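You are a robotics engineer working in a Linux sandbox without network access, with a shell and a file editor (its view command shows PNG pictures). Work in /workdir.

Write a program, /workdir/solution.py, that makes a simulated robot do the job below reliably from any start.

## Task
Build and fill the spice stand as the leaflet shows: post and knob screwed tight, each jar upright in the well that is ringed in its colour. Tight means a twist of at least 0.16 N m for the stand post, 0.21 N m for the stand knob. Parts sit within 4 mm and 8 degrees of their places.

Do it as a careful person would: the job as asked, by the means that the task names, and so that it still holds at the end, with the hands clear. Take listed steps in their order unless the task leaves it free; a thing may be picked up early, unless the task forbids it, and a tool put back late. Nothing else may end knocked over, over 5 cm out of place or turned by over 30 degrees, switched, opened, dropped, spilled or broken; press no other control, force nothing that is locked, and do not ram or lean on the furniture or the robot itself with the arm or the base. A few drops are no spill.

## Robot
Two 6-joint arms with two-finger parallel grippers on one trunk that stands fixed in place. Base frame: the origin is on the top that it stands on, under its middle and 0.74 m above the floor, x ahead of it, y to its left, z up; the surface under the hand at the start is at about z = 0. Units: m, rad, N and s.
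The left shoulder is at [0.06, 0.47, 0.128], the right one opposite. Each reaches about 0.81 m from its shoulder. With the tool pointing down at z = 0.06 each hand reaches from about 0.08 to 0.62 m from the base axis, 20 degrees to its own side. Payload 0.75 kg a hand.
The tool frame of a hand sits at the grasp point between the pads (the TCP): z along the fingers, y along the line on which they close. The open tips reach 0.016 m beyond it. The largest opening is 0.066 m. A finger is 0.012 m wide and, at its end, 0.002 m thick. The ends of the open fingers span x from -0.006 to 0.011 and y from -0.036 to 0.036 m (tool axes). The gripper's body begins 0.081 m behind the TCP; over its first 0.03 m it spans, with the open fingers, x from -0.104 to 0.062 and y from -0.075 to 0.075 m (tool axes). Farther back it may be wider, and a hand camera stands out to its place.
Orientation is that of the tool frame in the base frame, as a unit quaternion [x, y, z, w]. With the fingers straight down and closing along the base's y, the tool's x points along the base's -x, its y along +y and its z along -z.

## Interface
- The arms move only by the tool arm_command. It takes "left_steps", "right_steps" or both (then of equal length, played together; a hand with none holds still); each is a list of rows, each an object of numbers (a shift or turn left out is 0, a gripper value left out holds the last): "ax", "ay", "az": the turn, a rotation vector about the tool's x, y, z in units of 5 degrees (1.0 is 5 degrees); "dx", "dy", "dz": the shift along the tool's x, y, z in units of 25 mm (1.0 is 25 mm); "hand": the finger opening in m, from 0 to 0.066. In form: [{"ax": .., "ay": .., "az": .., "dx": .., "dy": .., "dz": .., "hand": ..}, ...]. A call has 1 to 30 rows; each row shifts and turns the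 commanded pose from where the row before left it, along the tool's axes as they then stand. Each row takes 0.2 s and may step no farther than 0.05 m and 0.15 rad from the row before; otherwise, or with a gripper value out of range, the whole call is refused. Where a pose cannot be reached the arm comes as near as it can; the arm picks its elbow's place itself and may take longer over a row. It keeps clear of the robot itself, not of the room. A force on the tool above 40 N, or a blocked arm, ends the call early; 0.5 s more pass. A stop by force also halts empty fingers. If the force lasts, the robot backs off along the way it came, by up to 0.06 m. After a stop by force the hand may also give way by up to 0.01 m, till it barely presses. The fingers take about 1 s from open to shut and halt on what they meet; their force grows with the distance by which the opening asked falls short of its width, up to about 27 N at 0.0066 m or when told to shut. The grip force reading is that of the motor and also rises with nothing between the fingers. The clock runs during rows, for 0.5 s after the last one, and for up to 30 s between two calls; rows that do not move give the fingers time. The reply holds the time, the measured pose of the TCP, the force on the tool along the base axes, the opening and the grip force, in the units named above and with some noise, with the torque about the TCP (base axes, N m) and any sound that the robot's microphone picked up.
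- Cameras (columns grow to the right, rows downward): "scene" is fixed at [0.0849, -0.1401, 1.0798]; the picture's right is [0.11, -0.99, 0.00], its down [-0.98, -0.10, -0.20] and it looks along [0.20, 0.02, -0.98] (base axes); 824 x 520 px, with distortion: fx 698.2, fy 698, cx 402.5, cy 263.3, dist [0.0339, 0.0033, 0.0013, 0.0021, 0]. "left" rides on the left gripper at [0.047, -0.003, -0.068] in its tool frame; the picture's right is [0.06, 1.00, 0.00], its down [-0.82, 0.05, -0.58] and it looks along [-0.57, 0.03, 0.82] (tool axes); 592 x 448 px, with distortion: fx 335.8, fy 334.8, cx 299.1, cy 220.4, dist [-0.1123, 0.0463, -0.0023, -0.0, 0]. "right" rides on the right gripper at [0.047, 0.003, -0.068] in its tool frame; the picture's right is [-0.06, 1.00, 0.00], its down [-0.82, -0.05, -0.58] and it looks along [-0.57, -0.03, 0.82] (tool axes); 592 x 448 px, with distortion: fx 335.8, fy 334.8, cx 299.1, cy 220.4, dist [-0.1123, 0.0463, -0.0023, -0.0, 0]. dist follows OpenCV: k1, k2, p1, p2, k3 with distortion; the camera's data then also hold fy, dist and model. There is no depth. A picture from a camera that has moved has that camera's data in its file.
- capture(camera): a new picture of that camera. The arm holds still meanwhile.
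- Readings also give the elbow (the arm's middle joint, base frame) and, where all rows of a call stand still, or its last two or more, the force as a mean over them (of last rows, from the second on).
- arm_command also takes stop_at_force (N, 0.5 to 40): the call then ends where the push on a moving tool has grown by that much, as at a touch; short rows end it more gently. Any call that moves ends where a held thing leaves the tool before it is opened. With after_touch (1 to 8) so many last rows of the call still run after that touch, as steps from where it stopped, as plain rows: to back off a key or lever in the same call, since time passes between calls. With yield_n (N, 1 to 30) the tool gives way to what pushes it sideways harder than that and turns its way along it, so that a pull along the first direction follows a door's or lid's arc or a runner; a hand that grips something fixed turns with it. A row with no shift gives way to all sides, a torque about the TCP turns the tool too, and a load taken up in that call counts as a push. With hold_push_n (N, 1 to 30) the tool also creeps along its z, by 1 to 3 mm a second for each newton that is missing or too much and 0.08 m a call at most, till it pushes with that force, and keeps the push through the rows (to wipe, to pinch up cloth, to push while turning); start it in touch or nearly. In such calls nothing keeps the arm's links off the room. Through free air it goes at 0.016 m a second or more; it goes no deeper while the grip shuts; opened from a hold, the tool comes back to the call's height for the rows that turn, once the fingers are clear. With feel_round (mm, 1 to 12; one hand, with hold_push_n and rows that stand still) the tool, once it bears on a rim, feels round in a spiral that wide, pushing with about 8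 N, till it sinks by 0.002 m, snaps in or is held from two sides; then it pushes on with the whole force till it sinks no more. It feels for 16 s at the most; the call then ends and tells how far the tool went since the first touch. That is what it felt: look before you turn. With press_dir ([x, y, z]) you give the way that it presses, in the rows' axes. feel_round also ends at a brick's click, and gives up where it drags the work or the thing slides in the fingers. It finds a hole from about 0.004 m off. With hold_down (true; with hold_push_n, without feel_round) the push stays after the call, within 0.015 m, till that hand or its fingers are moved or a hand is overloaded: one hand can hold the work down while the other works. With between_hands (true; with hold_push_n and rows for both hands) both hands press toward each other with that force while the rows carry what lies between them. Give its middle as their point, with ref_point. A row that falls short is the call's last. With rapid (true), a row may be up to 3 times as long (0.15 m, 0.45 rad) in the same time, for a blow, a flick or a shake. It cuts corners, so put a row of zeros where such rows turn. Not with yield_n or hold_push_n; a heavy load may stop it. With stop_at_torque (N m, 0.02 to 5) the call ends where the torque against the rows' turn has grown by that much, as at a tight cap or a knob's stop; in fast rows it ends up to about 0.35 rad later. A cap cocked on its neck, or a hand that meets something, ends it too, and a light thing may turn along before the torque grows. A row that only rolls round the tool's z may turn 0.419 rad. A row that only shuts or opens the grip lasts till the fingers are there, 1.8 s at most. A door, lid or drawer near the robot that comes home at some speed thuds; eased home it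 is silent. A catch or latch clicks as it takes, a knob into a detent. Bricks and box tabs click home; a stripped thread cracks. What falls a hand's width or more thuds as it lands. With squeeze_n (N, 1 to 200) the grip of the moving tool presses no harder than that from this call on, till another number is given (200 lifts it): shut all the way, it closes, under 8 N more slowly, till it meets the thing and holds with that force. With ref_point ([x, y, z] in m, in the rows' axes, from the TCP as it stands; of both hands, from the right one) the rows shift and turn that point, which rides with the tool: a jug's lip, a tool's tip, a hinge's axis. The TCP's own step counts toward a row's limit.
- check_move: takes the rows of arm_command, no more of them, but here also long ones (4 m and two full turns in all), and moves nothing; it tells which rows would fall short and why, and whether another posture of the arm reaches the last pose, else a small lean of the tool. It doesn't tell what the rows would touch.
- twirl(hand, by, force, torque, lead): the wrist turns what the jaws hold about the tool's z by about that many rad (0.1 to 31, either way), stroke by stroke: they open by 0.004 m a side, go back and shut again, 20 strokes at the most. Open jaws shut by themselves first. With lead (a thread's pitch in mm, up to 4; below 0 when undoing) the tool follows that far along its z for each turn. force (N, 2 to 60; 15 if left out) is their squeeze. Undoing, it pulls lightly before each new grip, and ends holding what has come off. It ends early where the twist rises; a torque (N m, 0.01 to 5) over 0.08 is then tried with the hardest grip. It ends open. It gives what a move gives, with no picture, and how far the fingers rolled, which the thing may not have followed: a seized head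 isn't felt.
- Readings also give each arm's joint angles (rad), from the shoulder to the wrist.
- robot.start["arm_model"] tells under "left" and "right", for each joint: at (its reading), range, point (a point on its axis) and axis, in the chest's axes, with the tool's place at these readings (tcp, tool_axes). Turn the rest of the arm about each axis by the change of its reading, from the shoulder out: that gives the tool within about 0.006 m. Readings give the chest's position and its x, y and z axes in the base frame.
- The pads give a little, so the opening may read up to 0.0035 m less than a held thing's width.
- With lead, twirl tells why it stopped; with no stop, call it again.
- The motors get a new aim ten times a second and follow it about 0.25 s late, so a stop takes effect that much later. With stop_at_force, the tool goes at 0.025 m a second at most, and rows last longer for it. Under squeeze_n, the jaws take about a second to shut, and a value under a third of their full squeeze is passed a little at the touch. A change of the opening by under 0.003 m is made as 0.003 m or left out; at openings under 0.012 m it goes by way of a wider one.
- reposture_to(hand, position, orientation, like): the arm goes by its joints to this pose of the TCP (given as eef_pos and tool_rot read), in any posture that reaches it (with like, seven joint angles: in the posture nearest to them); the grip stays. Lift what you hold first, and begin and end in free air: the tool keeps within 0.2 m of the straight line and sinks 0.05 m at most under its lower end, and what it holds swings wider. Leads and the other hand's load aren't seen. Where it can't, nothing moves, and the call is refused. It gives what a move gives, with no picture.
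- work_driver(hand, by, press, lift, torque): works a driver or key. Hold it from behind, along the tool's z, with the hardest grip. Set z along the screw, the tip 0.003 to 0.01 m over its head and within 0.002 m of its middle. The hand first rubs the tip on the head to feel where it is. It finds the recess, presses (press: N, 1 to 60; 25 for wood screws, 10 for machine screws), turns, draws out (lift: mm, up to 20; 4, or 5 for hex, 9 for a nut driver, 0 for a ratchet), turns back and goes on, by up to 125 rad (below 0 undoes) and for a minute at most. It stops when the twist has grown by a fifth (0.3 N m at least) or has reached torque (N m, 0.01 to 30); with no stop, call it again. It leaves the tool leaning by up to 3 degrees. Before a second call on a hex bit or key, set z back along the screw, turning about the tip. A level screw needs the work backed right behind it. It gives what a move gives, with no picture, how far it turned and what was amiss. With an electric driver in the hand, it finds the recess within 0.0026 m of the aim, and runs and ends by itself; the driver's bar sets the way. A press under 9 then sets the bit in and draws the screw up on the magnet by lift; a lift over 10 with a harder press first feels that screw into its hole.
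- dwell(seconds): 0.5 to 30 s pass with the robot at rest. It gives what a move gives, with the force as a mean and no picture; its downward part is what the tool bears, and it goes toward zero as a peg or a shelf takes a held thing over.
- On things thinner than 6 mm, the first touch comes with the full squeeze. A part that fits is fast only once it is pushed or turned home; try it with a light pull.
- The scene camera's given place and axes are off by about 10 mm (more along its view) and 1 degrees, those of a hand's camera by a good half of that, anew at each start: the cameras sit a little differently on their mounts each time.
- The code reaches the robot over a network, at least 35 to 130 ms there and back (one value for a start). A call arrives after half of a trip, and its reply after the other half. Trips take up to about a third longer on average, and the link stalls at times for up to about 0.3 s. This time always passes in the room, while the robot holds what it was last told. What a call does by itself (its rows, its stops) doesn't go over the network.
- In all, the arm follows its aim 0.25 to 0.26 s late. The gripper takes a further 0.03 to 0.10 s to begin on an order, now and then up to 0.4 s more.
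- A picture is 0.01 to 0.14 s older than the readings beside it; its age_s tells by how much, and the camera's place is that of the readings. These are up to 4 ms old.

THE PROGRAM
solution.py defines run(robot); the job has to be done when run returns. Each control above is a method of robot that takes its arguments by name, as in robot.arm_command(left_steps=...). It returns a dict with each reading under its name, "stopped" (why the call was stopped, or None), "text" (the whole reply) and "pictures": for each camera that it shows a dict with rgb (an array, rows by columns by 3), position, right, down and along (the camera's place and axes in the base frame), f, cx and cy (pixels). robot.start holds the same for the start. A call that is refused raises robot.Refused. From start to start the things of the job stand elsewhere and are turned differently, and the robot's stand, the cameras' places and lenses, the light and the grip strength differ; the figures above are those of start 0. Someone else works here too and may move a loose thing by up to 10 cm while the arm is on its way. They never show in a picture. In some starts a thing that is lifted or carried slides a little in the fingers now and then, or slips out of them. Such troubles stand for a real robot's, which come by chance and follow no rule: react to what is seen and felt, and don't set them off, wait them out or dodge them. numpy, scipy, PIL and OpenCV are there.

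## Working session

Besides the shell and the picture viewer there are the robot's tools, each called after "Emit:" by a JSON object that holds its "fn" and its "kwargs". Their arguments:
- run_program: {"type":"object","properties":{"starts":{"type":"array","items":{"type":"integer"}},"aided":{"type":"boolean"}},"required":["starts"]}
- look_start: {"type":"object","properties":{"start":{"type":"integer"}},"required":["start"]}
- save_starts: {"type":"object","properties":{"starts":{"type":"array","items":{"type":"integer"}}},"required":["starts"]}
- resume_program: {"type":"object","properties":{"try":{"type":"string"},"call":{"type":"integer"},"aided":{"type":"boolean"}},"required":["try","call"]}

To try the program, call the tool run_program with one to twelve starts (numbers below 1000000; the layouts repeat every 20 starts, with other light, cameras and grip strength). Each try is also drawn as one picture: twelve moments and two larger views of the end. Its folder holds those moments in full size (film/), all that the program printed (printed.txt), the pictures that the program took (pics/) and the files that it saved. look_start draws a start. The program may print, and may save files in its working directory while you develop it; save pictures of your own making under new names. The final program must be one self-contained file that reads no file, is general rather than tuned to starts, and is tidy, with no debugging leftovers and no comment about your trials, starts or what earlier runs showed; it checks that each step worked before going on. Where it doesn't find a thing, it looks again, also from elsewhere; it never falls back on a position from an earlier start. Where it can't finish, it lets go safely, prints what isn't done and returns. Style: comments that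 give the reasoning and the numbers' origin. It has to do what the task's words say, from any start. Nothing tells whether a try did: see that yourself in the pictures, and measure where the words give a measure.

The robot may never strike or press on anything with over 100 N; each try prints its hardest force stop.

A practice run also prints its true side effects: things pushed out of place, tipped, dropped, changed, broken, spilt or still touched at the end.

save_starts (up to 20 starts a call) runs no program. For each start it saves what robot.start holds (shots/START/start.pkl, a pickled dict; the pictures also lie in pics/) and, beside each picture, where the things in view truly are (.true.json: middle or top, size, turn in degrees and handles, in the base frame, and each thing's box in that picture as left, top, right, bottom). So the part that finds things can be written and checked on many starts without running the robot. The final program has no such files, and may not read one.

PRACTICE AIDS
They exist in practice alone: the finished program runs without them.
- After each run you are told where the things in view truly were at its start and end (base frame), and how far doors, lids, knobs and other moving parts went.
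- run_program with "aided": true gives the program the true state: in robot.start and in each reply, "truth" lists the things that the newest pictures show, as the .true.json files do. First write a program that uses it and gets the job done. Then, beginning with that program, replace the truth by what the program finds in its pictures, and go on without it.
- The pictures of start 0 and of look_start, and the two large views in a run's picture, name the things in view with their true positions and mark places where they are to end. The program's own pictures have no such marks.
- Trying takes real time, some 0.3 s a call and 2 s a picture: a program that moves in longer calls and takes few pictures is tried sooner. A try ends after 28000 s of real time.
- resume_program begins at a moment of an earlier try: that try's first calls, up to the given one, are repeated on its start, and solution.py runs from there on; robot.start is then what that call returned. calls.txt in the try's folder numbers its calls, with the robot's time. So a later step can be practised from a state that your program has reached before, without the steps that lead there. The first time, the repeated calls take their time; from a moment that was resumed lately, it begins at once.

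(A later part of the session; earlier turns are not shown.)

```bash
cd /workdir && cat src/f_arm.py src/e_room.py src/d_linkage.py
```

```text
# ---------------------------------------------------------------------------------------------
# Moving an arm

class Arm:
    """One arm, moved in true joint angles and true poses of the tool."""
    OPEN = 0.066
    REACH = 0.592   # Shoulder to wrist; nearer to the full 0.606 the joints no longer follow.
    STRETCH = 0.008  # Beyond that reach, for a moment and with less accuracy.
    ROLL = 2.8  # Either way, a little short of the wrist's stops.
    MARGIN = 0.018  # Kept on fast moves, where the tool strays by up to 15 mm.

    def __init__(self, robot, side, linkage, room):
        self.robot, self.side, self.linkage, self.room = robot, side, linkage, room
        self.read(robot.start)
        # Rows are steps from the commanded pose, so the program keeps track of it.
        self.lose_command()
        self.gain = 1.0
        self.given_mount = inverse(self.tool()) @ View(robot.start["pictures"][side]).pose
        self.mount = self.given_mount
        self.held, self.in_hand, self.grip_used, self.shut = None, None, None, False
        self.chance = np.random.default_rng(0)

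    def read(self, reply):
        # The third reading is no joint, and the left arm's rolls count the other way round.
        signs = (-1, 1, 1, -1, 1, -1) if self.side == "left" else 1
        self.reading = np.delete(reply[self.side + "_joint angles"], 2) * signs
        self.gap = reply[self.side + "_finger_gap"]
        self.reply = reply
        self.room.hands[self.side] = self.tool()

    def q(self):
        return self.linkage.true(self.reading)

    def tool(self):
        return self.linkage.tool(self.q())

    def capture(self):
        reply = self.robot.capture(camera=self.side)
        return View(reply["pictures"][self.side], self.gain)

    def reading_of(self, view):
        """The joint readings for a picture: its camera's place gives them with more digits."""
        return self.linkage.joints(view.pose @ inverse(self.given_mount))

    def look(self):
        """A picture from the hand's camera, at its true pose and with the fingers blotted out."""
        view = self.capture()
        view.tool = self.linkage.tool(self.linkage.true(self.reading_of(view)))
        view.pose = view.tool @ self.mount
        return view.without(apply(view.tool, Fingers(self.gap).wedge(side)) for side in (1, -1))

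    def skin(self):
        """Points on the gripper and on what it holds, in the tool frame."""
        return np.vstack([hand_skin(self.gap)]
                         + ([apply(self.in_hand, self.held.skin)] if self.held else []))

    def clearance(self, q, skin=None, floor=Room.TRAY_RIM, ignore=(), stretch=0.0):
        """For rows of joint angles, how near the hand and forearm come to anything; negative
        too where the posture is out of the arm's range by more than `stretch`."""
        q = np.atleast_2d(q)
        skin = self.skin() if skin is None else skin
        elbow, wrist, _, axes = self.linkage.links(q)
        hand = (wrist + Linkage.HAND * axes[:, :, 2])[:, None] + skin @ axes.transpose(0, 2, 1)
        forearm = wrist[:, None] + np.linspace(0, 0.3, 4)[:, None] * (elbow - wrist)[:, None]
        least = np.minimum(self.room.clearance(hand, floor, (self.side, *ignore)),
                           self.room.clearance(forearm, floor, [self.side]) - 0.03)
        return np.where(self.slack(q) >= -stretch, least, -1.0)

    def slack(self, q):
        """For rows of joint angles, how far they are inside the arm's range, about in m."""
        q = np.atleast_2d(q) - self.linkage.offsets
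        elbow, wrist, _, _ = self.linkage.links(q)
        # check_move shows that the robot keeps its forearms out of this ellipse round its trunk.
        x, y, _ = np.linspace(elbow, wrist, 7).T
        trunk = 0.152 * (np.hypot(x / 0.152, y / 0.316).min(axis=1) - 1) - self.STRETCH - 0.004
        # A wall may stand close beside the shoulder: the elbow doesn't swing out past it.
        return np.min([0.2 * np.minimum(q - Linkage.LOW, Linkage.HIGH - q).min(axis=1),
                       self.REACH - np.linalg.norm(wrist - self.linkage.shoulder, axis=1), trunk,
                       abs(self.linkage.shoulder[1]) + 0.05 - abs(elbow[:, 1])], axis=0)

    @staticmethod
    def sweep(a, b):
        """About how far the hand's farthest corner travels between two postures."""
        return np.linalg.norm((b - a) * (0.5, 0.5, 0.4, 0.2, 0.22, 0.11), axis=-1)

    def between(self, a, b, step):
        return np.linspace(a, b, 2 + int(self.sweep(a, b) / step))[1:]

    def line(self, start, end, step):
        """Joint angles along the straight line between two poses of the tool."""
        way = to_vector(inverse(start) @ end)
        n = 1 + int(max(np.linalg.norm(way[:3]), 0.15 * np.linalg.norm(way[3:])) / step)
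        return np.array([self.linkage.joints(blend(start, end, (i + 1) / n)) for i in range(n)])

    def route(self, goal):
        """The corners of a clear way to a posture: straight, or over one or two chance points."""
        start, skin = self.q(), self.skin()
        stretch = max(0.0, 0.002 - self.slack([start, goal]).min())
        ends = self.clearance([start, goal], skin, stretch=stretch)
        if ends[1] < 0.002:
            raise Trouble(f"the {self.side} hand has no room where it is to go")

        def clear(a, b):
            q = self.between(a, b, 0.012)
            # The margin may be as small as it is at either end, and grows away from there.
            need = np.minimum(ends[0] + 0.3 * self.sweep(start, q),
                              ends[1] + 0.3 * self.sweep(q, goal))
            need = np.minimum(need - 0.002, self.MARGIN)
            return (self.clearance(q, skin, stretch=stretch) >= need).all()

        def length(corners):
            return self.sweep(np.array([start] + corners), np.array(corners + [goal])).sum()

        if clear(start, goal):
            return [goal]
        firsts, lasts, ways = [], [], []
        for attempt in range(600):
            share = self.chance.choice([0, 0, 0.3, 0.5, 0.7, 1, 1])
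            T = self.linkage.tool(start + share * (goal - start))
            aside = self.chance.normal(size=3) * (0.03 + attempt / 4000)
            via = self.linkage.joints(shift(aside[0], aside[1], 1.5 * abs(aside[2])) @ T)
            if self.clearance(via, skin)[0] < self.MARGIN:
                continue
            first, last = clear(start, via), clear(via, goal)
            if first and last:
                ways.append([via])
            elif first:
                ways += [[via, other] for other in lasts[-3:] if clear(via, other)]
                firsts.append(via)
            elif last:
                ways += [[other, via] for other in firsts[-3:] if clear(other, via)]
                lasts.append(via)
            if len(ways) >= 4:
                break
        if not ways:
            raise Trouble(f"the {self.side} arm found no clear way")
        return min(ways, key=length) + [goal]

    def send(self, rows, **options):
        """Play rows; tells why they were stopped, or None."""
        for i in range(0, len(rows), 30):
            self.read(self.robot.arm_command(**{self.side + "_steps": rows[i:i + 30]}, **options))
            if self.reply["stopped"] or "out of reach" in self.reply["text"]:
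                self.lose_command()
                return self.reply["stopped"] or "out of reach"
        return None

    def lose_command(self):
        """The robot has changed the commanded pose by itself, to near the measured one."""
        self.command, self.command_known = self.reading, False
        self.aim, self.turning, self.trim = self.q(), np.zeros(6), np.zeros(3)

    def fix_command(self):
        """Command the present pose outright. Only in free air."""
        T = self.linkage.tool(self.command)
        self.read(self.robot.reposture_to(
            hand=self.side, position=T[:3, 3].tolist(),
            orientation=Rotation.from_matrix(T[:3, :3]).as_quat().tolist(),
            like=self.reply[self.side + "_joint angles"]))
        self.command_known = True

    def lead(self, q):
        """How far each joint's command must run ahead of it, by the way it last turned. Friction
        and sag were measured by moving to and fro; the shoulder's grow with the arm's reach."""
        wrist = self.linkage.links(q[None])[1][0] - self.linkage.shoulder
        reach = np.hypot(wrist[0], wrist[1])
        sag = np.array([0, 0.005 - 0.061 * reach, -0.006, 0, -0.004, 0])
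        friction = np.array([0.003, 0.004 + 0.031 * reach, 0.010, 0.003, 0.006, 0.003])
        return sag + self.turning * friction

    def rows_to(self, command):
        """Rows that take the commanded pose to that of these joint angles."""
        start, end = self.linkage.tool(self.command), self.linkage.tool(command)
        way = to_vector(inverse(start) @ end)
        n = 1 + int(max(np.linalg.norm(way[:3]) / 0.048, np.linalg.norm(way[3:]) / 0.145))
        self.command, rows = command, []
        for i in range(n):
            move = blend(start, end, i / n)[:3, :3].T @ (end[:3, 3] - start[:3, 3]) / n
            rows.append(dict(zip(("dx", "dy", "dz", "ax", "ay", "az"),
                                 np.r_[move / 0.025, way[3:] / n / (5 * DEG)].tolist())))
        return rows

    def follow(self, path, **options):
        """Lead the joints through these angles, a row each."""
        rows = []
        for q in path:
            moves = abs(q - self.aim) > 0.0015  # One step of the encoders.
            self.turning = np.where(moves, np.sign(q - self.aim), self.turning)
            self.aim = np.where(moves, q, self.aim)
            rows += self.rows_to(self.linkage.reading(q) + self.lead(q))
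        return self.send(rows, **options)

    def travel(self, T):
        """Go to a pose by a clear way."""
        self.trim = np.zeros(3)
        for corner in self.route(self.linkage.joints(T)):
            stopped = self.follow(self.between(self.aim, corner, 0.035))
            if stopped:
                raise Trouble(f"the {self.side} arm was stopped on its way: {stopped}")
            if not self.command_known and self.clearance(self.q())[0] > 0.025:
                self.fix_command()

    def slide(self, *poses, **options):
        """Go slowly along straight lines through these poses."""
        poses = [self.linkage.tool(self.aim)] + [shift(*self.trim) @ T for T in poses]
        return self.follow(np.vstack([self.line(a, b, 0.006) for a, b in zip(poses, poses[1:])]),
                           **options)

    def above(self, T, height):
        """The pose this far above T, or as far as the arm reaches."""
        path = self.line(T, shift(z=height) @ T, 0.002)
        return shift(z=height * np.mean(self.slack(path) > -self.STRETCH)) @ T

    def rise(self, height):
        self.trim = np.zeros(3)
        self.slide(self.above(self.tool(), height))

    def aimed(self):
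        """The pose that the last slide was meant for, or the one where it was stopped."""
        return shift(*-self.trim) @ self.linkage.tool(self.aim)

    def settle(self, T, within, point=(0, 0, 0)):
        """Bring a point of the tool this near to its place, seen from above. Each try comes down
        the same way, so the joints' friction errs alike, and is aimed off by the last error."""
        for _ in range(6):
            off = apply(T, point) - apply(self.tool(), point)
            if np.hypot(off[0], off[1]) < within and abs(off[2]) < 0.003:
                return
            # A third of an error is chance.
            self.trim = np.clip(self.trim + 0.7 * off, -0.012, 0.012)
            self.slide(self.above(T, 0.008), T)

    def roll(self, angle, step=0.41, **options):
        """Turn the wrist alone, clockwise as seen from behind, in rows of at most this step."""
        n, turn = 1 + int(abs(angle) / step), angle * np.eye(6)[5]
        self.command, self.aim = self.command + turn, self.aim + turn
        return self.send(n * [{"az": angle / n / (5 * DEG)}], **options)

    def grip(self, gap):
        self.shut = gap == 0
        self.send([{"hand": gap}, {}])

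    def holds(self, grip):
        # The pads give by up to 3.5 mm, and their slope takes up to 3 mm more.
        return -0.009 < self.gap - grip.width < 0.003

    def park(self):
        """Wait high up before the own shoulder, out of the other arm's way."""
        T = pose(facing(0), self.linkage.shoulder + (0.19, 0, 0.14))
        if np.linalg.norm(self.tool()[:3, 3] - T[:3, 3]) > 0.03:
            self.travel(T)

    def shapes(self):
        """Convex hulls that hold the upper arm, the forearm and the hand."""
        elbow, wrist = (a[0] for a in self.linkage.links(self.q()[None])[:2])
        ball = 0.05 * np.vstack([circle(8), UP, -UP])
        return [np.vstack([a + ball, b + ball]) for a, b in
                ((self.linkage.shoulder, elbow), (elbow, wrist))] + [
                    apply(self.tool(), piece) for piece in hand_pieces(self.gap)]


# ---------------------------------------------------------------------------------------------
# Keeping clear

def box(*spans):
    """Points at most 15 mm apart on the faces of a box with these spans in x, y and z."""
    points = np.array(list(itertools.product(
        *(np.linspace(a, b, 2 + int(abs(b - a) / 0.015)) for a, b in spans))))
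    return points[(points[:, :, None] == np.array(spans)).any(axis=(1, 2))]


def hand_pieces(gap):
    """Points on the convex pieces of the gripper at this opening, in the tool frame: the rail,
    the camera, the housing opposite it, the wrist, and the fingers with their carriages."""
    pieces = [box((-0.027, 0.027), (-0.075, 0.075), (-0.110, -0.081)),
              box((0.036, 0.065), (-0.014, 0.014), (-0.110, -0.070)),
              box((-0.104, -0.045), (-0.026, 0.026), (-0.143, -0.099)),
              skin_of([(0.04, -0.21, -0.14)])[::4]]
    for side in (1, -1):
        span = side * gap / 2, side * (gap / 2 + 0.029)
        pieces += [Fingers(gap).wedge(side), box((-0.029, 0.029), span, (-0.08, -0.066))]
    return pieces


@functools.lru_cache(maxsize=32)
def hand_skin(gap):
    return np.vstack(hand_pieces(gap))


class Room:
    """Where the parts were last seen, and how near a hand would come to anything."""
    TRAY_FLOOR, TRAY_RIM = 0.004, 0.020

    def __init__(self, shoulders):
        self.places, self.hands = {}, {}
        self.stand = {FOOT}  # The parts that are in place, and so move as one.
        self.bases = [(shift(x, y), [(0.11, 0.0, 0.05), (0.08, 0.0, 0.19)])
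                      for x, y, _ in shoulders]
        self.trunk = np.eye(4), [(0.045, 0.0, 1.2)]

    def top(self):
        return TIER if TIER in self.stand else FOOT

    def put(self, part, T):
        """Record a sighting. A lean under 3 degrees is taken for the error of the fit, and a
        plate of the stand takes the whole stand along."""
        if lean(T) < 3 * DEG or part in self.stand:
            T = pose(rot_z(bearing(T[:, 0])), apply(T, part.middle) - part.middle)
        if part in self.stand and isinstance(part, Plate):
            T[2, 3] = self.places[part][2, 3]
            move = T @ inverse(self.places[part])
            self.places.update({p: move @ self.places[p] for p in self.stand})
        self.places[part] = T

    def height_over(self, points):
        """How high points are over the table or, where they are over a plate, over that."""
        heights = points[:, 2]
        for plate in {FOOT, TIER} & set(self.places):
            on = apply(inverse(self.places[plate]), points)
            over = (np.hypot(on[:, 0], on[:, 1]) < plate.radius) & (on[:, 2] > -0.05)
            heights = np.where(over, np.minimum(heights, on[:, 2]), heights)
        return heights

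    def clearance(self, points, floor, ignore=()):
        """For each row of points, their least distance from the things in the room."""
        # The work space begins beside the trunk and ends at the back, where the leaflet leans. A
        # wall runs close past the left arm's base, up to 5 degrees askew.
        x, y, z = np.moveaxis(points, -1, 0)
        bounds = [z - floor, x, 0.9 * (0.51 + 0.45 * z - x), 0.6 - 0.09 * x - y]
        least = np.min(bounds, axis=(0, -1))
        low, high = points.reshape(-1, 3).min(axis=0), points.reshape(-1, 3).max(axis=0)
        things = [(T, part.solids) for part, T in self.places.items() if part not in ignore]
        things += [(T, [(0.11, -0.21, -0.066), (0.05, -0.066, 0.016)])
                   for side, T in self.hands.items() if side not in ignore]
        for T, solids in things + self.bases + [self.trunk]:
            for radius, bottom, top in solids:
                ends = apply(T, [bottom * UP, top * UP])
                if ((ends.min(axis=0) - high).max() < radius + 0.04
                        and (low - ends.max(axis=0)).max() < radius + 0.04):
                    off = points - T[:3, 3]
                    up = off @ T[:3, 2]
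                    out = np.sqrt(np.maximum((off * off).sum(axis=-1) - up ** 2, 0)) - radius
                    beyond = np.maximum(bottom - up, up - top)
                    distance = np.where((out > 0) & (beyond > 0), np.hypot(out, beyond),
                                        np.maximum(out, beyond))
                    least = np.minimum(least, distance.min(axis=-1))
        return least


# ---------------------------------------------------------------------------------------------
# The arms' geometry

class Linkage:
    """One arm's six joints: waist, shoulder, elbow, forearm roll, wrist pitch and wrist roll.
    The lengths and ranges are those of the robot's arm model."""
    UPPER, CRANK, FORE, HAND = 0.3, 0.05955, 0.3, 0.1997
    LOW = np.array([-2.9, -1.7, 0.0, -2.9, 0.25, -2.95])
    HIGH = np.array([2.9, 1.2, 2.9, 2.9, 2.15, 2.95])

    def __init__(self, shoulder):
        self.shoulder = np.array(shoulder)
        self.offsets, self.sag = np.zeros(6), np.zeros(6)

    def links(self, q):
        """For rows of joint angles: the elbows, the wrists, and the axes of forearm and tool."""
        upper = Rotation.from_euler("ZY", q[:, :2])
        fore = upper * Rotation.from_euler("YZ", q[:, 2:4])
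        tool = fore * Rotation.from_euler("YZ", q[:, 4:])
        elbow = self.shoulder + upper.as_matrix() @ (self.CRANK, 0, self.UPPER)
        fore = fore.as_matrix()
        return elbow, elbow + self.FORE * fore[:, :, 2], fore, tool.as_matrix()

    def tool(self, q):
        _, wrist, _, axes = self.links(q[None])
        return pose(axes[0], wrist[0] + self.HAND * axes[0, :, 2])

    def joints(self, T):
        """The joint angles, elbow up, for a tool pose; stretched out where it is too far."""
        wrist = T[:3, 3] - self.HAND * T[:3, 2] - self.shoulder
        far, upper = np.linalg.norm(wrist), np.hypot(self.UPPER, self.CRANK)
        crank = np.arctan2(self.CRANK, self.UPPER)
        bend = np.arccos(np.clip((far ** 2 - upper ** 2 - self.FORE ** 2)
                                 / (2 * upper * self.FORE), -1, 1))
        stoop = np.arccos(wrist[2] / far) - np.arctan2(self.FORE * np.sin(bend),
                                                       upper + self.FORE * np.cos(bend))
        M = (rot_z(bearing(wrist)) @ rot_y(stoop + bend)).T @ T[:3, :3]
        return np.array([bearing(wrist), stoop - crank, bend + crank, np.arctan2(M[1, 2], M[0, 2]),
                         np.arccos(np.clip(M[2, 2], -1, 1)), np.arctan2(M[2, 1], -M[2, 0])])

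    def error(self, q):
        """How far the joints truly are from these readings: each by a fixed offset, and by a
        sag that grows with the lever of the hand's weight about it."""
        elbow, wrist, fore, tool = (a[0] for a in self.links(q[None]))
        weight = wrist + 0.45 * self.HAND * tool[:, 2]
        level = rot_z(q[0])[:, 1]
        axes = np.array([UP, level, level, fore[:, 2], fore[:, 1], tool[:, 2]])
        levers = weight - np.array([self.shoulder, self.shoulder, elbow, wrist, wrist, wrist])
        return self.offsets + self.sag * (np.cross(levers, -UP) * axes).sum(axis=1)

    def true(self, reading):
        return reading + self.error(reading)

    def reading(self, q):
        return q - self.error(q - self.error(q))


def fit_linkages(sightings, foot):
    """Set the arms' joint errors and camera mounts from their sightings of the foot: for each
    arm, pairs of joint readings and a fit in the camera's frame. Gives the foot's pose, and how
    far the worst sighting is from agreeing with the others, in units of its expected error."""
    # Offsets reach 4 degrees, sag 1 degree; the fingers fix the mount to 0.3 mm and 0.3 degrees.
    of_arm = np.r_[[0.01] * 3, [0.03] * 3, 1e-6, 0.03, 0.05, 0.15, 0.15, 1e-6,
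                   [0.0004] * 3, [0.005] * 3]
    spread = np.r_[0.02, 0.02, 0.0002, 1e-6, 1e-6, 0.06, np.tile(of_arm, len(sightings))]
    # The model explains a sighting to about 0.5 mm and 0.15 degrees.
    scatter = np.diag(np.square([0.0005] * 3 + [0.0025] * 3))
    mounts = {arm: arm.mount for arm in sightings}

    def misses(x):
        x, found = x * spread, []
        to_foot = inverse(foot @ from_vector(x[:6]))
        for arm, values in zip(sightings, np.split(x[6:], len(sightings))):
            linkage = arm.linkage
            linkage.offsets, linkage.sag, on_tool = np.split(values, 3)
            arm.mount = from_vector(on_tool) @ mounts[arm]
            for reading, fit in sightings[arm]:
                miss = to_foot @ linkage.tool(linkage.true(reading)) @ arm.mount @ fit.pose
                found.append(np.linalg.solve(np.linalg.cholesky(fit.covariance + scatter),
                                             to_vector(miss)))
        return np.array(found)

    x = least_squares(lambda x: np.r_[misses(x).ravel(), x], 0 * spread, ftol=1e-3).x
    return foot @ from_vector((x * spread)[:6]), np.linalg.norm(misses(x), axis=1).max()
```

```bash
cd /workdir && cat src/a_base.py src/b_parts.py; cat ed.py build.sh pp.py; cat t48.py
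```

```text
"""Build and fill the spice stand.

The leaflet's order: post onto the foot, six jars into the foot, tier onto the post, knob onto
the post, five jars into the tier.

The arms' readings are millimetres and degrees off, so the program first calibrates each hand:
its camera against its fingers, and its joints against the coloured rings of the foot. Every part
is then found by fitting its outline to a hand camera's picture: before it is gripped, while it
is held, and after it is let go.

Lengths are in m and angles in rad. A pose is a 4 x 4 matrix. The parts' sizes and colours were
measured in the hand cameras' pictures, the gripper's in the robot's description and in pictures.
"""
import collections
import contextlib
import copy
import functools
import itertools

import cv2
import numpy as np
from scipy.optimize import least_squares
from scipy.spatial.transform import Rotation

UP = np.array([0.0, 0.0, 1.0])
DEG = np.pi / 180


class Trouble(Exception):
    """A step did not work; the message says what was seen or felt."""


# ---------------------------------------------------------------------------------------------
# Poses

def pose(rot=None, at=(0, 0, 0)):
    T = np.eye(4)
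    T[:3, 3] = at
    if rot is not None:
        T[:3, :3] = rot
    return T


def shift(x=0.0, y=0.0, z=0.0):
    return pose(at=(x, y, z))


def rot_y(a):
    return np.array([[np.cos(a), 0, np.sin(a)], [0, 1, 0], [-np.sin(a), 0, np.cos(a)]])


def rot_z(a):
    return np.array([[np.cos(a), -np.sin(a), 0], [np.sin(a), np.cos(a), 0], [0, 0, 1]])


def inverse(T):
    return pose(T[:3, :3].T, -T[:3, :3].T @ T[:3, 3])


def apply(T, points):
    return np.asarray(points) @ T[:3, :3].T + T[:3, 3]


def from_vector(x):
    """The pose of a shift x[:3] and a rotation vector x[3:]."""
    return pose(cv2.Rodrigues(np.array(x[3:], float))[0], x[:3])


def to_vector(T):
    return np.r_[T[:3, 3], Rotation.from_matrix(T[:3, :3]).as_rotvec()]


def blend(A, B, share):
    """The pose that lies this share of the way from A to B."""
    turn = to_vector(inverse(A) @ B)[3:] * share
    return pose(A[:3, :3] @ cv2.Rodrigues(turn)[0], A[:3, 3] + share * (B[:3, 3] - A[:3, 3]))


def unit(v):
    return v / (np.linalg.norm(v, axis=-1, keepdims=True) + 1e-12)


def bearing(v):
    return np.arctan2(v[1], v[0])


def lean(T):
    """The angle between a pose's z axis and the vertical."""
    return np.arccos(np.clip(T[2, 2], -1, 1))


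def apart(A, B):
    """The distance between two poses, seen from above."""
    return np.linalg.norm(A[:2, 3] - B[:2, 3])


def turn_onto(a, b):
    """The smallest rotation that takes the direction a to the direction b."""
    axis = np.cross(a, b) + (1e-9, 0, 0)  # Gives half a turn an axis, too.
    return cv2.Rodrigues(unit(axis) * np.arctan2(np.linalg.norm(axis), a @ b))[0]


def circle(n):
    a = np.linspace(0, 2 * np.pi, n, endpoint=False)
    return np.c_[np.cos(a), np.sin(a), np.zeros(n)]


def sphere(n):
    """Directions spread evenly all round, on a spiral of golden angles."""
    z, a = np.linspace(-1, 1, n), 137.5 * DEG * np.arange(n)
    return np.c_[np.sqrt(1 - z * z) * np.cos(a), np.sqrt(1 - z * z) * np.sin(a), z]


def facing(heading, tilt=0.0):
    """Tool axes with the fingers down and the camera looking toward `heading`; a positive
    `tilt` swings the fingertips that way too. The pads stay upright."""
    return rot_z(heading) @ rot_y(-tilt) @ np.diag([-1.0, 1.0, -1.0])


# ---------------------------------------------------------------------------------------------
# What the parts look like

# Mean RGB of each surface in the hand cameras' pictures, scaled so that the foot's white ring
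# has the value of "ring".
PAINTS = {
    "green": (53, 93, 50), "white": (165, 160, 150), "red": (142, 43, 37),
    "blue": (45, 67, 116), "yellow": (165, 138, 38), "brown": (90, 65, 46),
    "pink": (155, 95, 108), "orange": (168, 86, 37), "purple": (78, 52, 101),
    "black": (46, 45, 43), "teal": (37, 105, 103), "wood": (134, 102, 62),
    "ring": (188, 181, 169), "steel": (112, 111, 108), "finger": (32, 30, 27),
    "gloss": (57, 48, 39),  # The knob: black, and up to twice as brown where it mirrors wood.
}


def tint(rgb):
    """Colour without brightness. The 6 grey levels added keep dark, grainy pixels neutral."""
    rgb = np.asarray(rgb, np.float32) + 6
    return rgb / rgb.sum(-1, keepdims=True)


def likeness(rgb, paint):
    """0 to 1: how well pixels match a paint. Colour casts move the tint by about 0.03; a sheen
    takes up to half of its strength but leaves the hue; sides are half as bright as tops."""
    paint = np.asarray(paint, np.float32)
    hue, off = tint(paint) - 1 / 3, tint(rgb) - tint(paint)
    strength = np.linalg.norm(hue, axis=-1)
    stronger = (off * unit(hue)).sum(-1)
    aside = (off * off).sum(-1) - stronger ** 2
    mirrors = (paint == PAINTS["gloss"]).all(axis=-1)
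    stronger = stronger - mirrors * np.clip(stronger, -strength, strength)
    allowed = 0.035 + strength * np.where(stronger > 0, 0.1, 0.25)
    light = np.log((rgb.sum(-1) + 30) / (paint.sum(-1) + 30))
    light = light - np.clip(light, -0.6, 0.25)
    return np.nan_to_num(np.exp(-0.5 * (aside / 0.035 ** 2 + (stronger / allowed) ** 2
                                        + (light / 0.35) ** 2)))


def skin_of(solids):
    """Points about 10 mm apart on the rims and sides of cylinders (radius, bottom, top)."""
    return np.vstack([r * circle(max(int(r / 0.0016), 4)) + z * UP for r, low, high in solids
                      for z in np.linspace(low, high, 2 + int((high - low) / 0.015))])


# Each model below tells, for an eye at a given place in its frame, the edges that show: points
# on them, their directions, the direction into the painted side, and that side's paint. A part's
# `solids` are the cylinders that enclose it.

class Plate:
    """A round plate with ringed wells. Its frame is in the middle of its top face, turned as in
    the leaflet's view from above."""
    RING_OUT = 0.0284  # The rings are 5 mm wide.
    behind = PAINTS["wood"]

    def __init__(self, name, colours, first, pitch, radius, height, depth, stud=0.0):
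        self.name, self.colours = name, colours
        self.radius, self.height, self.depth, self.stud = radius, height, depth, stud
        self.solids = [(radius, -height, 0.0), (0.004, 0.0, stud)]
        self.middle = np.zeros(3)
        self.skin = skin_of(self.solids)
        self.wells = dict(zip(colours, pitch * circle(len(colours)) @ rot_z(first).T))

    def edges(self, eye):
        out = np.tile(circle(48), (len(self.colours), 1))
        middles = np.repeat(list(self.wells.values()), 48, axis=0)
        paints = np.repeat([PAINTS[c] for c in self.colours], 48, axis=0)
        return middles + self.RING_OUT * out, np.cross(UP, out), -out, paints


class Turned:
    """A part that is round about its z axis, with its frame in the middle of its underside.
    `outline` runs from the bottom up as (radius, height, paint of the face that follows), in mm;
    glass and faces of no fixed look have no paint."""
    behind = None

    def __init__(self, name, outline):
        self.name = name
        self.corners = np.array([(r, z) for r, z, _ in outline]) / 1000
        self.paints = [paint for _, _, paint in outline]
        self.radius, self.height = self.corners.max(axis=0)
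        self.middle = 0.6 * self.height * UP  # Of what is painted, and so of what a fit rests on.
        # Turned end for end about this point, the part looks most like itself.
        self.pivot = max(z for _, z, paint in outline if paint) / 2000 * UP
        self.solids = []
        for (r0, z0), (r1, z1) in zip(self.corners, self.corners[1:]):
            if z1 > z0 and self.solids and abs(self.solids[-1][0] - max(r0, r1)) < 0.001:
                self.solids[-1][2] = z1
            elif z1 > z0:
                self.solids.append([max(r0, r1), z0, z1])
        self.skin = skin_of(self.solids)

    def radius_at(self, z):
        r, h = self.corners.T
        return np.interp(z, h + 1e-7 * np.arange(len(h)), r, left=0, right=0)

    def hides(self, points, eye):
        """Whether the part stands between these points and the eye."""
        steps = np.arange(0.001, 0.12, 0.002)[:, None]
        way = points[:, None] + steps * unit(eye - points)[:, None]
        inside = np.hypot(way[..., 0], way[..., 1]) < self.radius_at(way[..., 2]) - 0.0003
        return inside.any(axis=1)

    def faces(self, eye, n):
        """For each face: points round its two ends, and which of them look toward the eye."""
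        out = circle(n) @ rot_z(bearing(eye)).T
        for (r0, z0), (r1, z1), paint in zip(self.corners, self.corners[1:], self.paints):
            low, high = r0 * out + z0 * UP, r1 * out + z1 * UP
            front = (((z1 - z0) * out + (r0 - r1) * UP) * (eye - low)).sum(axis=1) > 0
            yield low, high, front, paint

    def edges(self, eye, n=48):
        found = []
        faces = list(self.faces(eye, n))
        for face, next_face in zip(faces, faces[1:]):
            rim = face[1]
            for (low, high, front, paint), other, sign in ((face, next_face, -1),
                                                           (next_face, face, 1)):
                # A rim shows where the next face is turned away or has another paint, and all
                # round a level or glossy face, which takes the light differently.
                shows = front & (~other[2] | (other[3] != paint or low[0, 2] == high[0, 2]
                                              or paint == "gloss" and sign > 0))
                if paint:
                    found.append((rim[shows], unit(np.cross(UP, rim))[shows],
                                  sign * unit(high - low)[shows], paint))
        far = np.hypot(eye[0], eye[1])
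        for (r0, z0), (r1, z1), paint in zip(self.corners, self.corners[1:], self.paints):
            if paint and r0 == r1 and far > 1.05 * r0:
                z = np.arange(z0 + 0.0015, z1 - 0.001, 0.12 / n)[:, None]
                for sign in (1, -1):
                    out = rot_z(bearing(eye) + sign * np.arccos(r0 / far))[:, 0]
                    found.append((r0 * out + z * UP, 0 * z + UP, 0 * z - out, paint))
        points, along, inward = (np.vstack([f[i] for f in found]) for i in range(3))
        paints = np.vstack([np.tile(PAINTS[f[3]], (len(f[0]), 1)) for f in found])
        seen = ~self.hides(points, eye)
        return points[seen], along[seen], inward[seen], paints[seen]

    def patches(self, eye):
        """Points in the middle of the painted faces that show, and their paints."""
        found = [(low[front] + share * (high - low)[front], paint)
                 for low, high, front, paint in self.faces(eye, 10) for share in (0.25, 0.75)
                 if paint and np.linalg.norm(high[0] - low[0]) > 0.009]
        points = np.vstack([f[0] for f in found])
        paints = np.vstack([np.tile(PAINTS[f[1]], (len(f[0]), 1)) for f in found])
        seen = ~self.hides(points, eye)
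        return points[seen], paints[seen]


class Fingers:
    """The two fingers at a given opening, in the tool frame. Each is a wedge that widens and
    thickens from its tip back; its inner face slopes away from the middle."""
    TIP = 0.0146
    middle, behind = np.zeros(3), None

    def __init__(self, gap):
        self.gap = gap

    def section(self, back, side):
        """One finger's corners this far back from its tip: inner far, inner near, outer near,
        outer far (near is the camera's side)."""
        far, near = -0.0011 - 0.361 * back, 0.0088 + 0.202 * back
        inner = self.gap / 2 - 0.0001 + 0.102 * back
        outer = self.gap / 2 + min(0.0018 + 0.441 * back, 0.030)
        return np.array([(x, side * y, self.TIP - back) for x, y in
                         ((far, inner), (near, inner), (near, outer), (far, outer))])

    def wedge(self, side):
        return np.vstack([self.section(back, side) for back in np.arange(0, 0.07, 0.006)])

    def edges(self, eye):
        found = []
        for side in (1, -1):
            tip, back = self.section(0, side), self.section(0.045, side)
            for a, b, inward, n in ((tip[0], back[0], (0, side, 0), 20),
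                                    (tip[0], tip[1], (0, side, 0), 10),
                                    (tip[2], back[2], (-1, 0, 0), 20)):
                share = np.linspace(0.1, 0.9, n)[:, None]
                found.append((a + share * (b - a), 0 * share + unit(b - a), 0 * share + inward))
        points, along, inward = (np.vstack([f[i] for f in found]) for i in range(3))
        return points, along, inward, np.tile(PAINTS["finger"], (len(points), 1))


FOOT = Plate("foot", ("green", "white", "red", "blue", "yellow", "brown"), first=0.0,
             pitch=0.066, radius=0.098, height=0.028, depth=0.018, stud=0.016)
TIER = Plate("tier", ("pink", "orange", "purple", "black", "teal"), first=18 * DEG,
             pitch=0.057, radius=0.088, height=0.020, depth=0.014)
POST = Turned("post", [(0, 0, None), (12.5, 0, "wood"), (12.5, 101, None), (21, 101, "steel"),
                       (21, 105, "steel"), (4, 105, None), (4, 139, None), (0, 139, None)])
KNOB = Turned("knob", [(0, 0, "gloss"), (11, 0, "gloss"), (11, 17, "gloss"), (16, 21, "gloss"),
                       (16, 34, "gloss"), (13, 37, "gloss"), (0, 37, None)])


def spice_jar(colour):
    # From the bottom up: glass, label, glass, lid. The salt looks the same as its label.
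    glass = colour if colour == "white" else None
    return Turned(colour + " jar", [
        (0, 0, None), (17.5, 0, glass), (20, 2.5, glass), (20, 19.6, colour), (20, 53.2, glass),
        (19.8, 60.3, colour), (19.8, 75.5, colour), (18.8, 76.5, colour), (0, 76.5, None)])


JARS = {colour: spice_jar(colour) for colour in FOOT.colours + TIER.colours}

# For each part: the plate that it goes on, its place in that plate's frame, and how far above
# that place it first meets the stud or the well's rim. The tier is set on a little early, as
# the knob's last twist takes it up to 5 degrees along.
SEATS = {POST: (FOOT, np.eye(4), FOOT.stud),
         TIER: (FOOT, pose(rot_z(2.5 * DEG), (0.105 + TIER.height) * UP), 0.034),
         KNOB: (TIER, np.eye(4), 0.014)}
SEATS.update({JARS[colour]: (plate, shift(*(well - plate.depth * UP)), plate.depth)
              for plate in (FOOT, TIER) for colour, well in plate.wells.items()})
STEPS = [[POST], [JARS[c] for c in FOOT.colours], [TIER], [KNOB], [JARS[c] for c in TIER.colours]]


def names(parts):
    return ", ".join(sorted(part.name for part in parts))


def sub(path, old, new):
    path='/workdir/src/'+[f for f in __import__('os').listdir('/workdir/src') if f.startswith(path)][0] if '/' not in path else path
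    s=open(path).read(); assert s.count(old)==1,(path,old,s.count(old)); open(path,'w').write(s.replace(old,new))
def cut(path, a, b, new):
    path='/workdir/src/'+[f for f in __import__('os').listdir('/workdir/src') if f.startswith(path)][0]
    s=open(path).read(); i=s.index(a); j=s.index(b,i) if b else len(s); open(path,'w').write(s[:i]+new+s[j:])
#!/bin/bash
cd /workdir; cat src/*.py > lib.py; cat lib.py "$@" > solution.py; python3 -m py_compile solution.py
from dbg import *
def shots(run):
    calls=[l.split() for l in open(f'runs/{run}/calls.txt')]
    caps=[(int(c[0]),float(c[1])) for c in calls if c[3]=='capture']
    pics=[p for p in sorted(glob.glob(f'runs/{run}/pics/*.png'),key=lambda p:int(p.split('/')[-1].split('_')[0])) if '/000_' not in p]
    assert len(caps)==len(pics),(len(caps),len(pics))
    return {n:(t,p) for (n,t),p in zip(caps,pics)}
def sheet(run,a,b,cols=5,sc=0.45,every=1,crop=None):
    S=shots(run); ims=[]
    for n in [n for n in S if a<=n<=b][::every]:
        im=loadpic(S[n][1])['rgb']; im=np.ascontiguousarray(im[crop] if crop else im); cv2.putText(im,f"{n} {S[n][1].split('_')[-1][0]}",(5,30),0,1,(0,255,255),2); ims.append(im)
    M(ims,cols,'v_a.png',sc,False)
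if __name__=='__main__':
    sheet(sys.argv[1],*map(int,sys.argv[2:5]),*map(float,sys.argv[5:6]),*map(int,sys.argv[6:]))
from pp import *
run=sys.argv[1]; n0=int(sys.argv[2]); a,b=int(sys.argv[3]),int(sys.argv[4]); show=list(map(int,sys.argv[5:]))
S=shots(run); p=loadpic(S[n0][1]); v=View(p); f=find_plate(v,FOOT,0.028,(0.15,0.5,-0.3,0.1)); g=colour_gain([(v,f.pose)]); print(f.hits,g)
ims=[]; T=None
for n in [n for n in S if a<=n<=b]:
    p=loadpic(S[n][1]); v=View(p,g)
    ft=fit_edges(v,FOOT,f.pose,[0.005,0.005,0.002,0.008,0.008,0.05],(10,5,3,1.5))
    seat=ft.pose@shift(z=0.125)
    t=max((fit_edges(v,TIER,seat@shift(x,y,z),[0.005]*3+[0.05]*3,(16,8,4,2,1.5)) for z in np.arange(0,0.07,0.008) for x in (-0.008,0,0.008) for y in (-0.008,0,0.008)),key=lambda f:f.hits)
    o=inverse(seat)@t.pose
    print(n,'foot',ft.hits,(to_vector(inverse(f.pose)@ft.pose)*np.r_[[1000]*3,[1/DEG]*3]).round(1),'tier',t.hits,(seat[:3,:3]@o[:3,3]*1000).round(1),(to_vector(o)[3:]/DEG).round(1))
    if n in show:
        im=big(p['rgb'],3); draw(im,v,TIER,t.pose,sc=3); c=(v.pixels(t.pose[:3,3])*3).astype(int)
        cv2.drawMarker(im,tuple(c.tolist()),(255,255,0),0,12); im=np.ascontiguousarray(im[max(c[1]-420,0):c[1]+230,c[0]-325:c[0]+325][::-1,::-1]); im=cv2.resize(im,(650,650))
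        cv2.putText(im,str(n),(5,30),0,1,(0,255,255),2); ims.append(np.clip(im*1.4,0,255).astype(np.uint8))
M(ims,3,'v_a.png',0.7,False)
```

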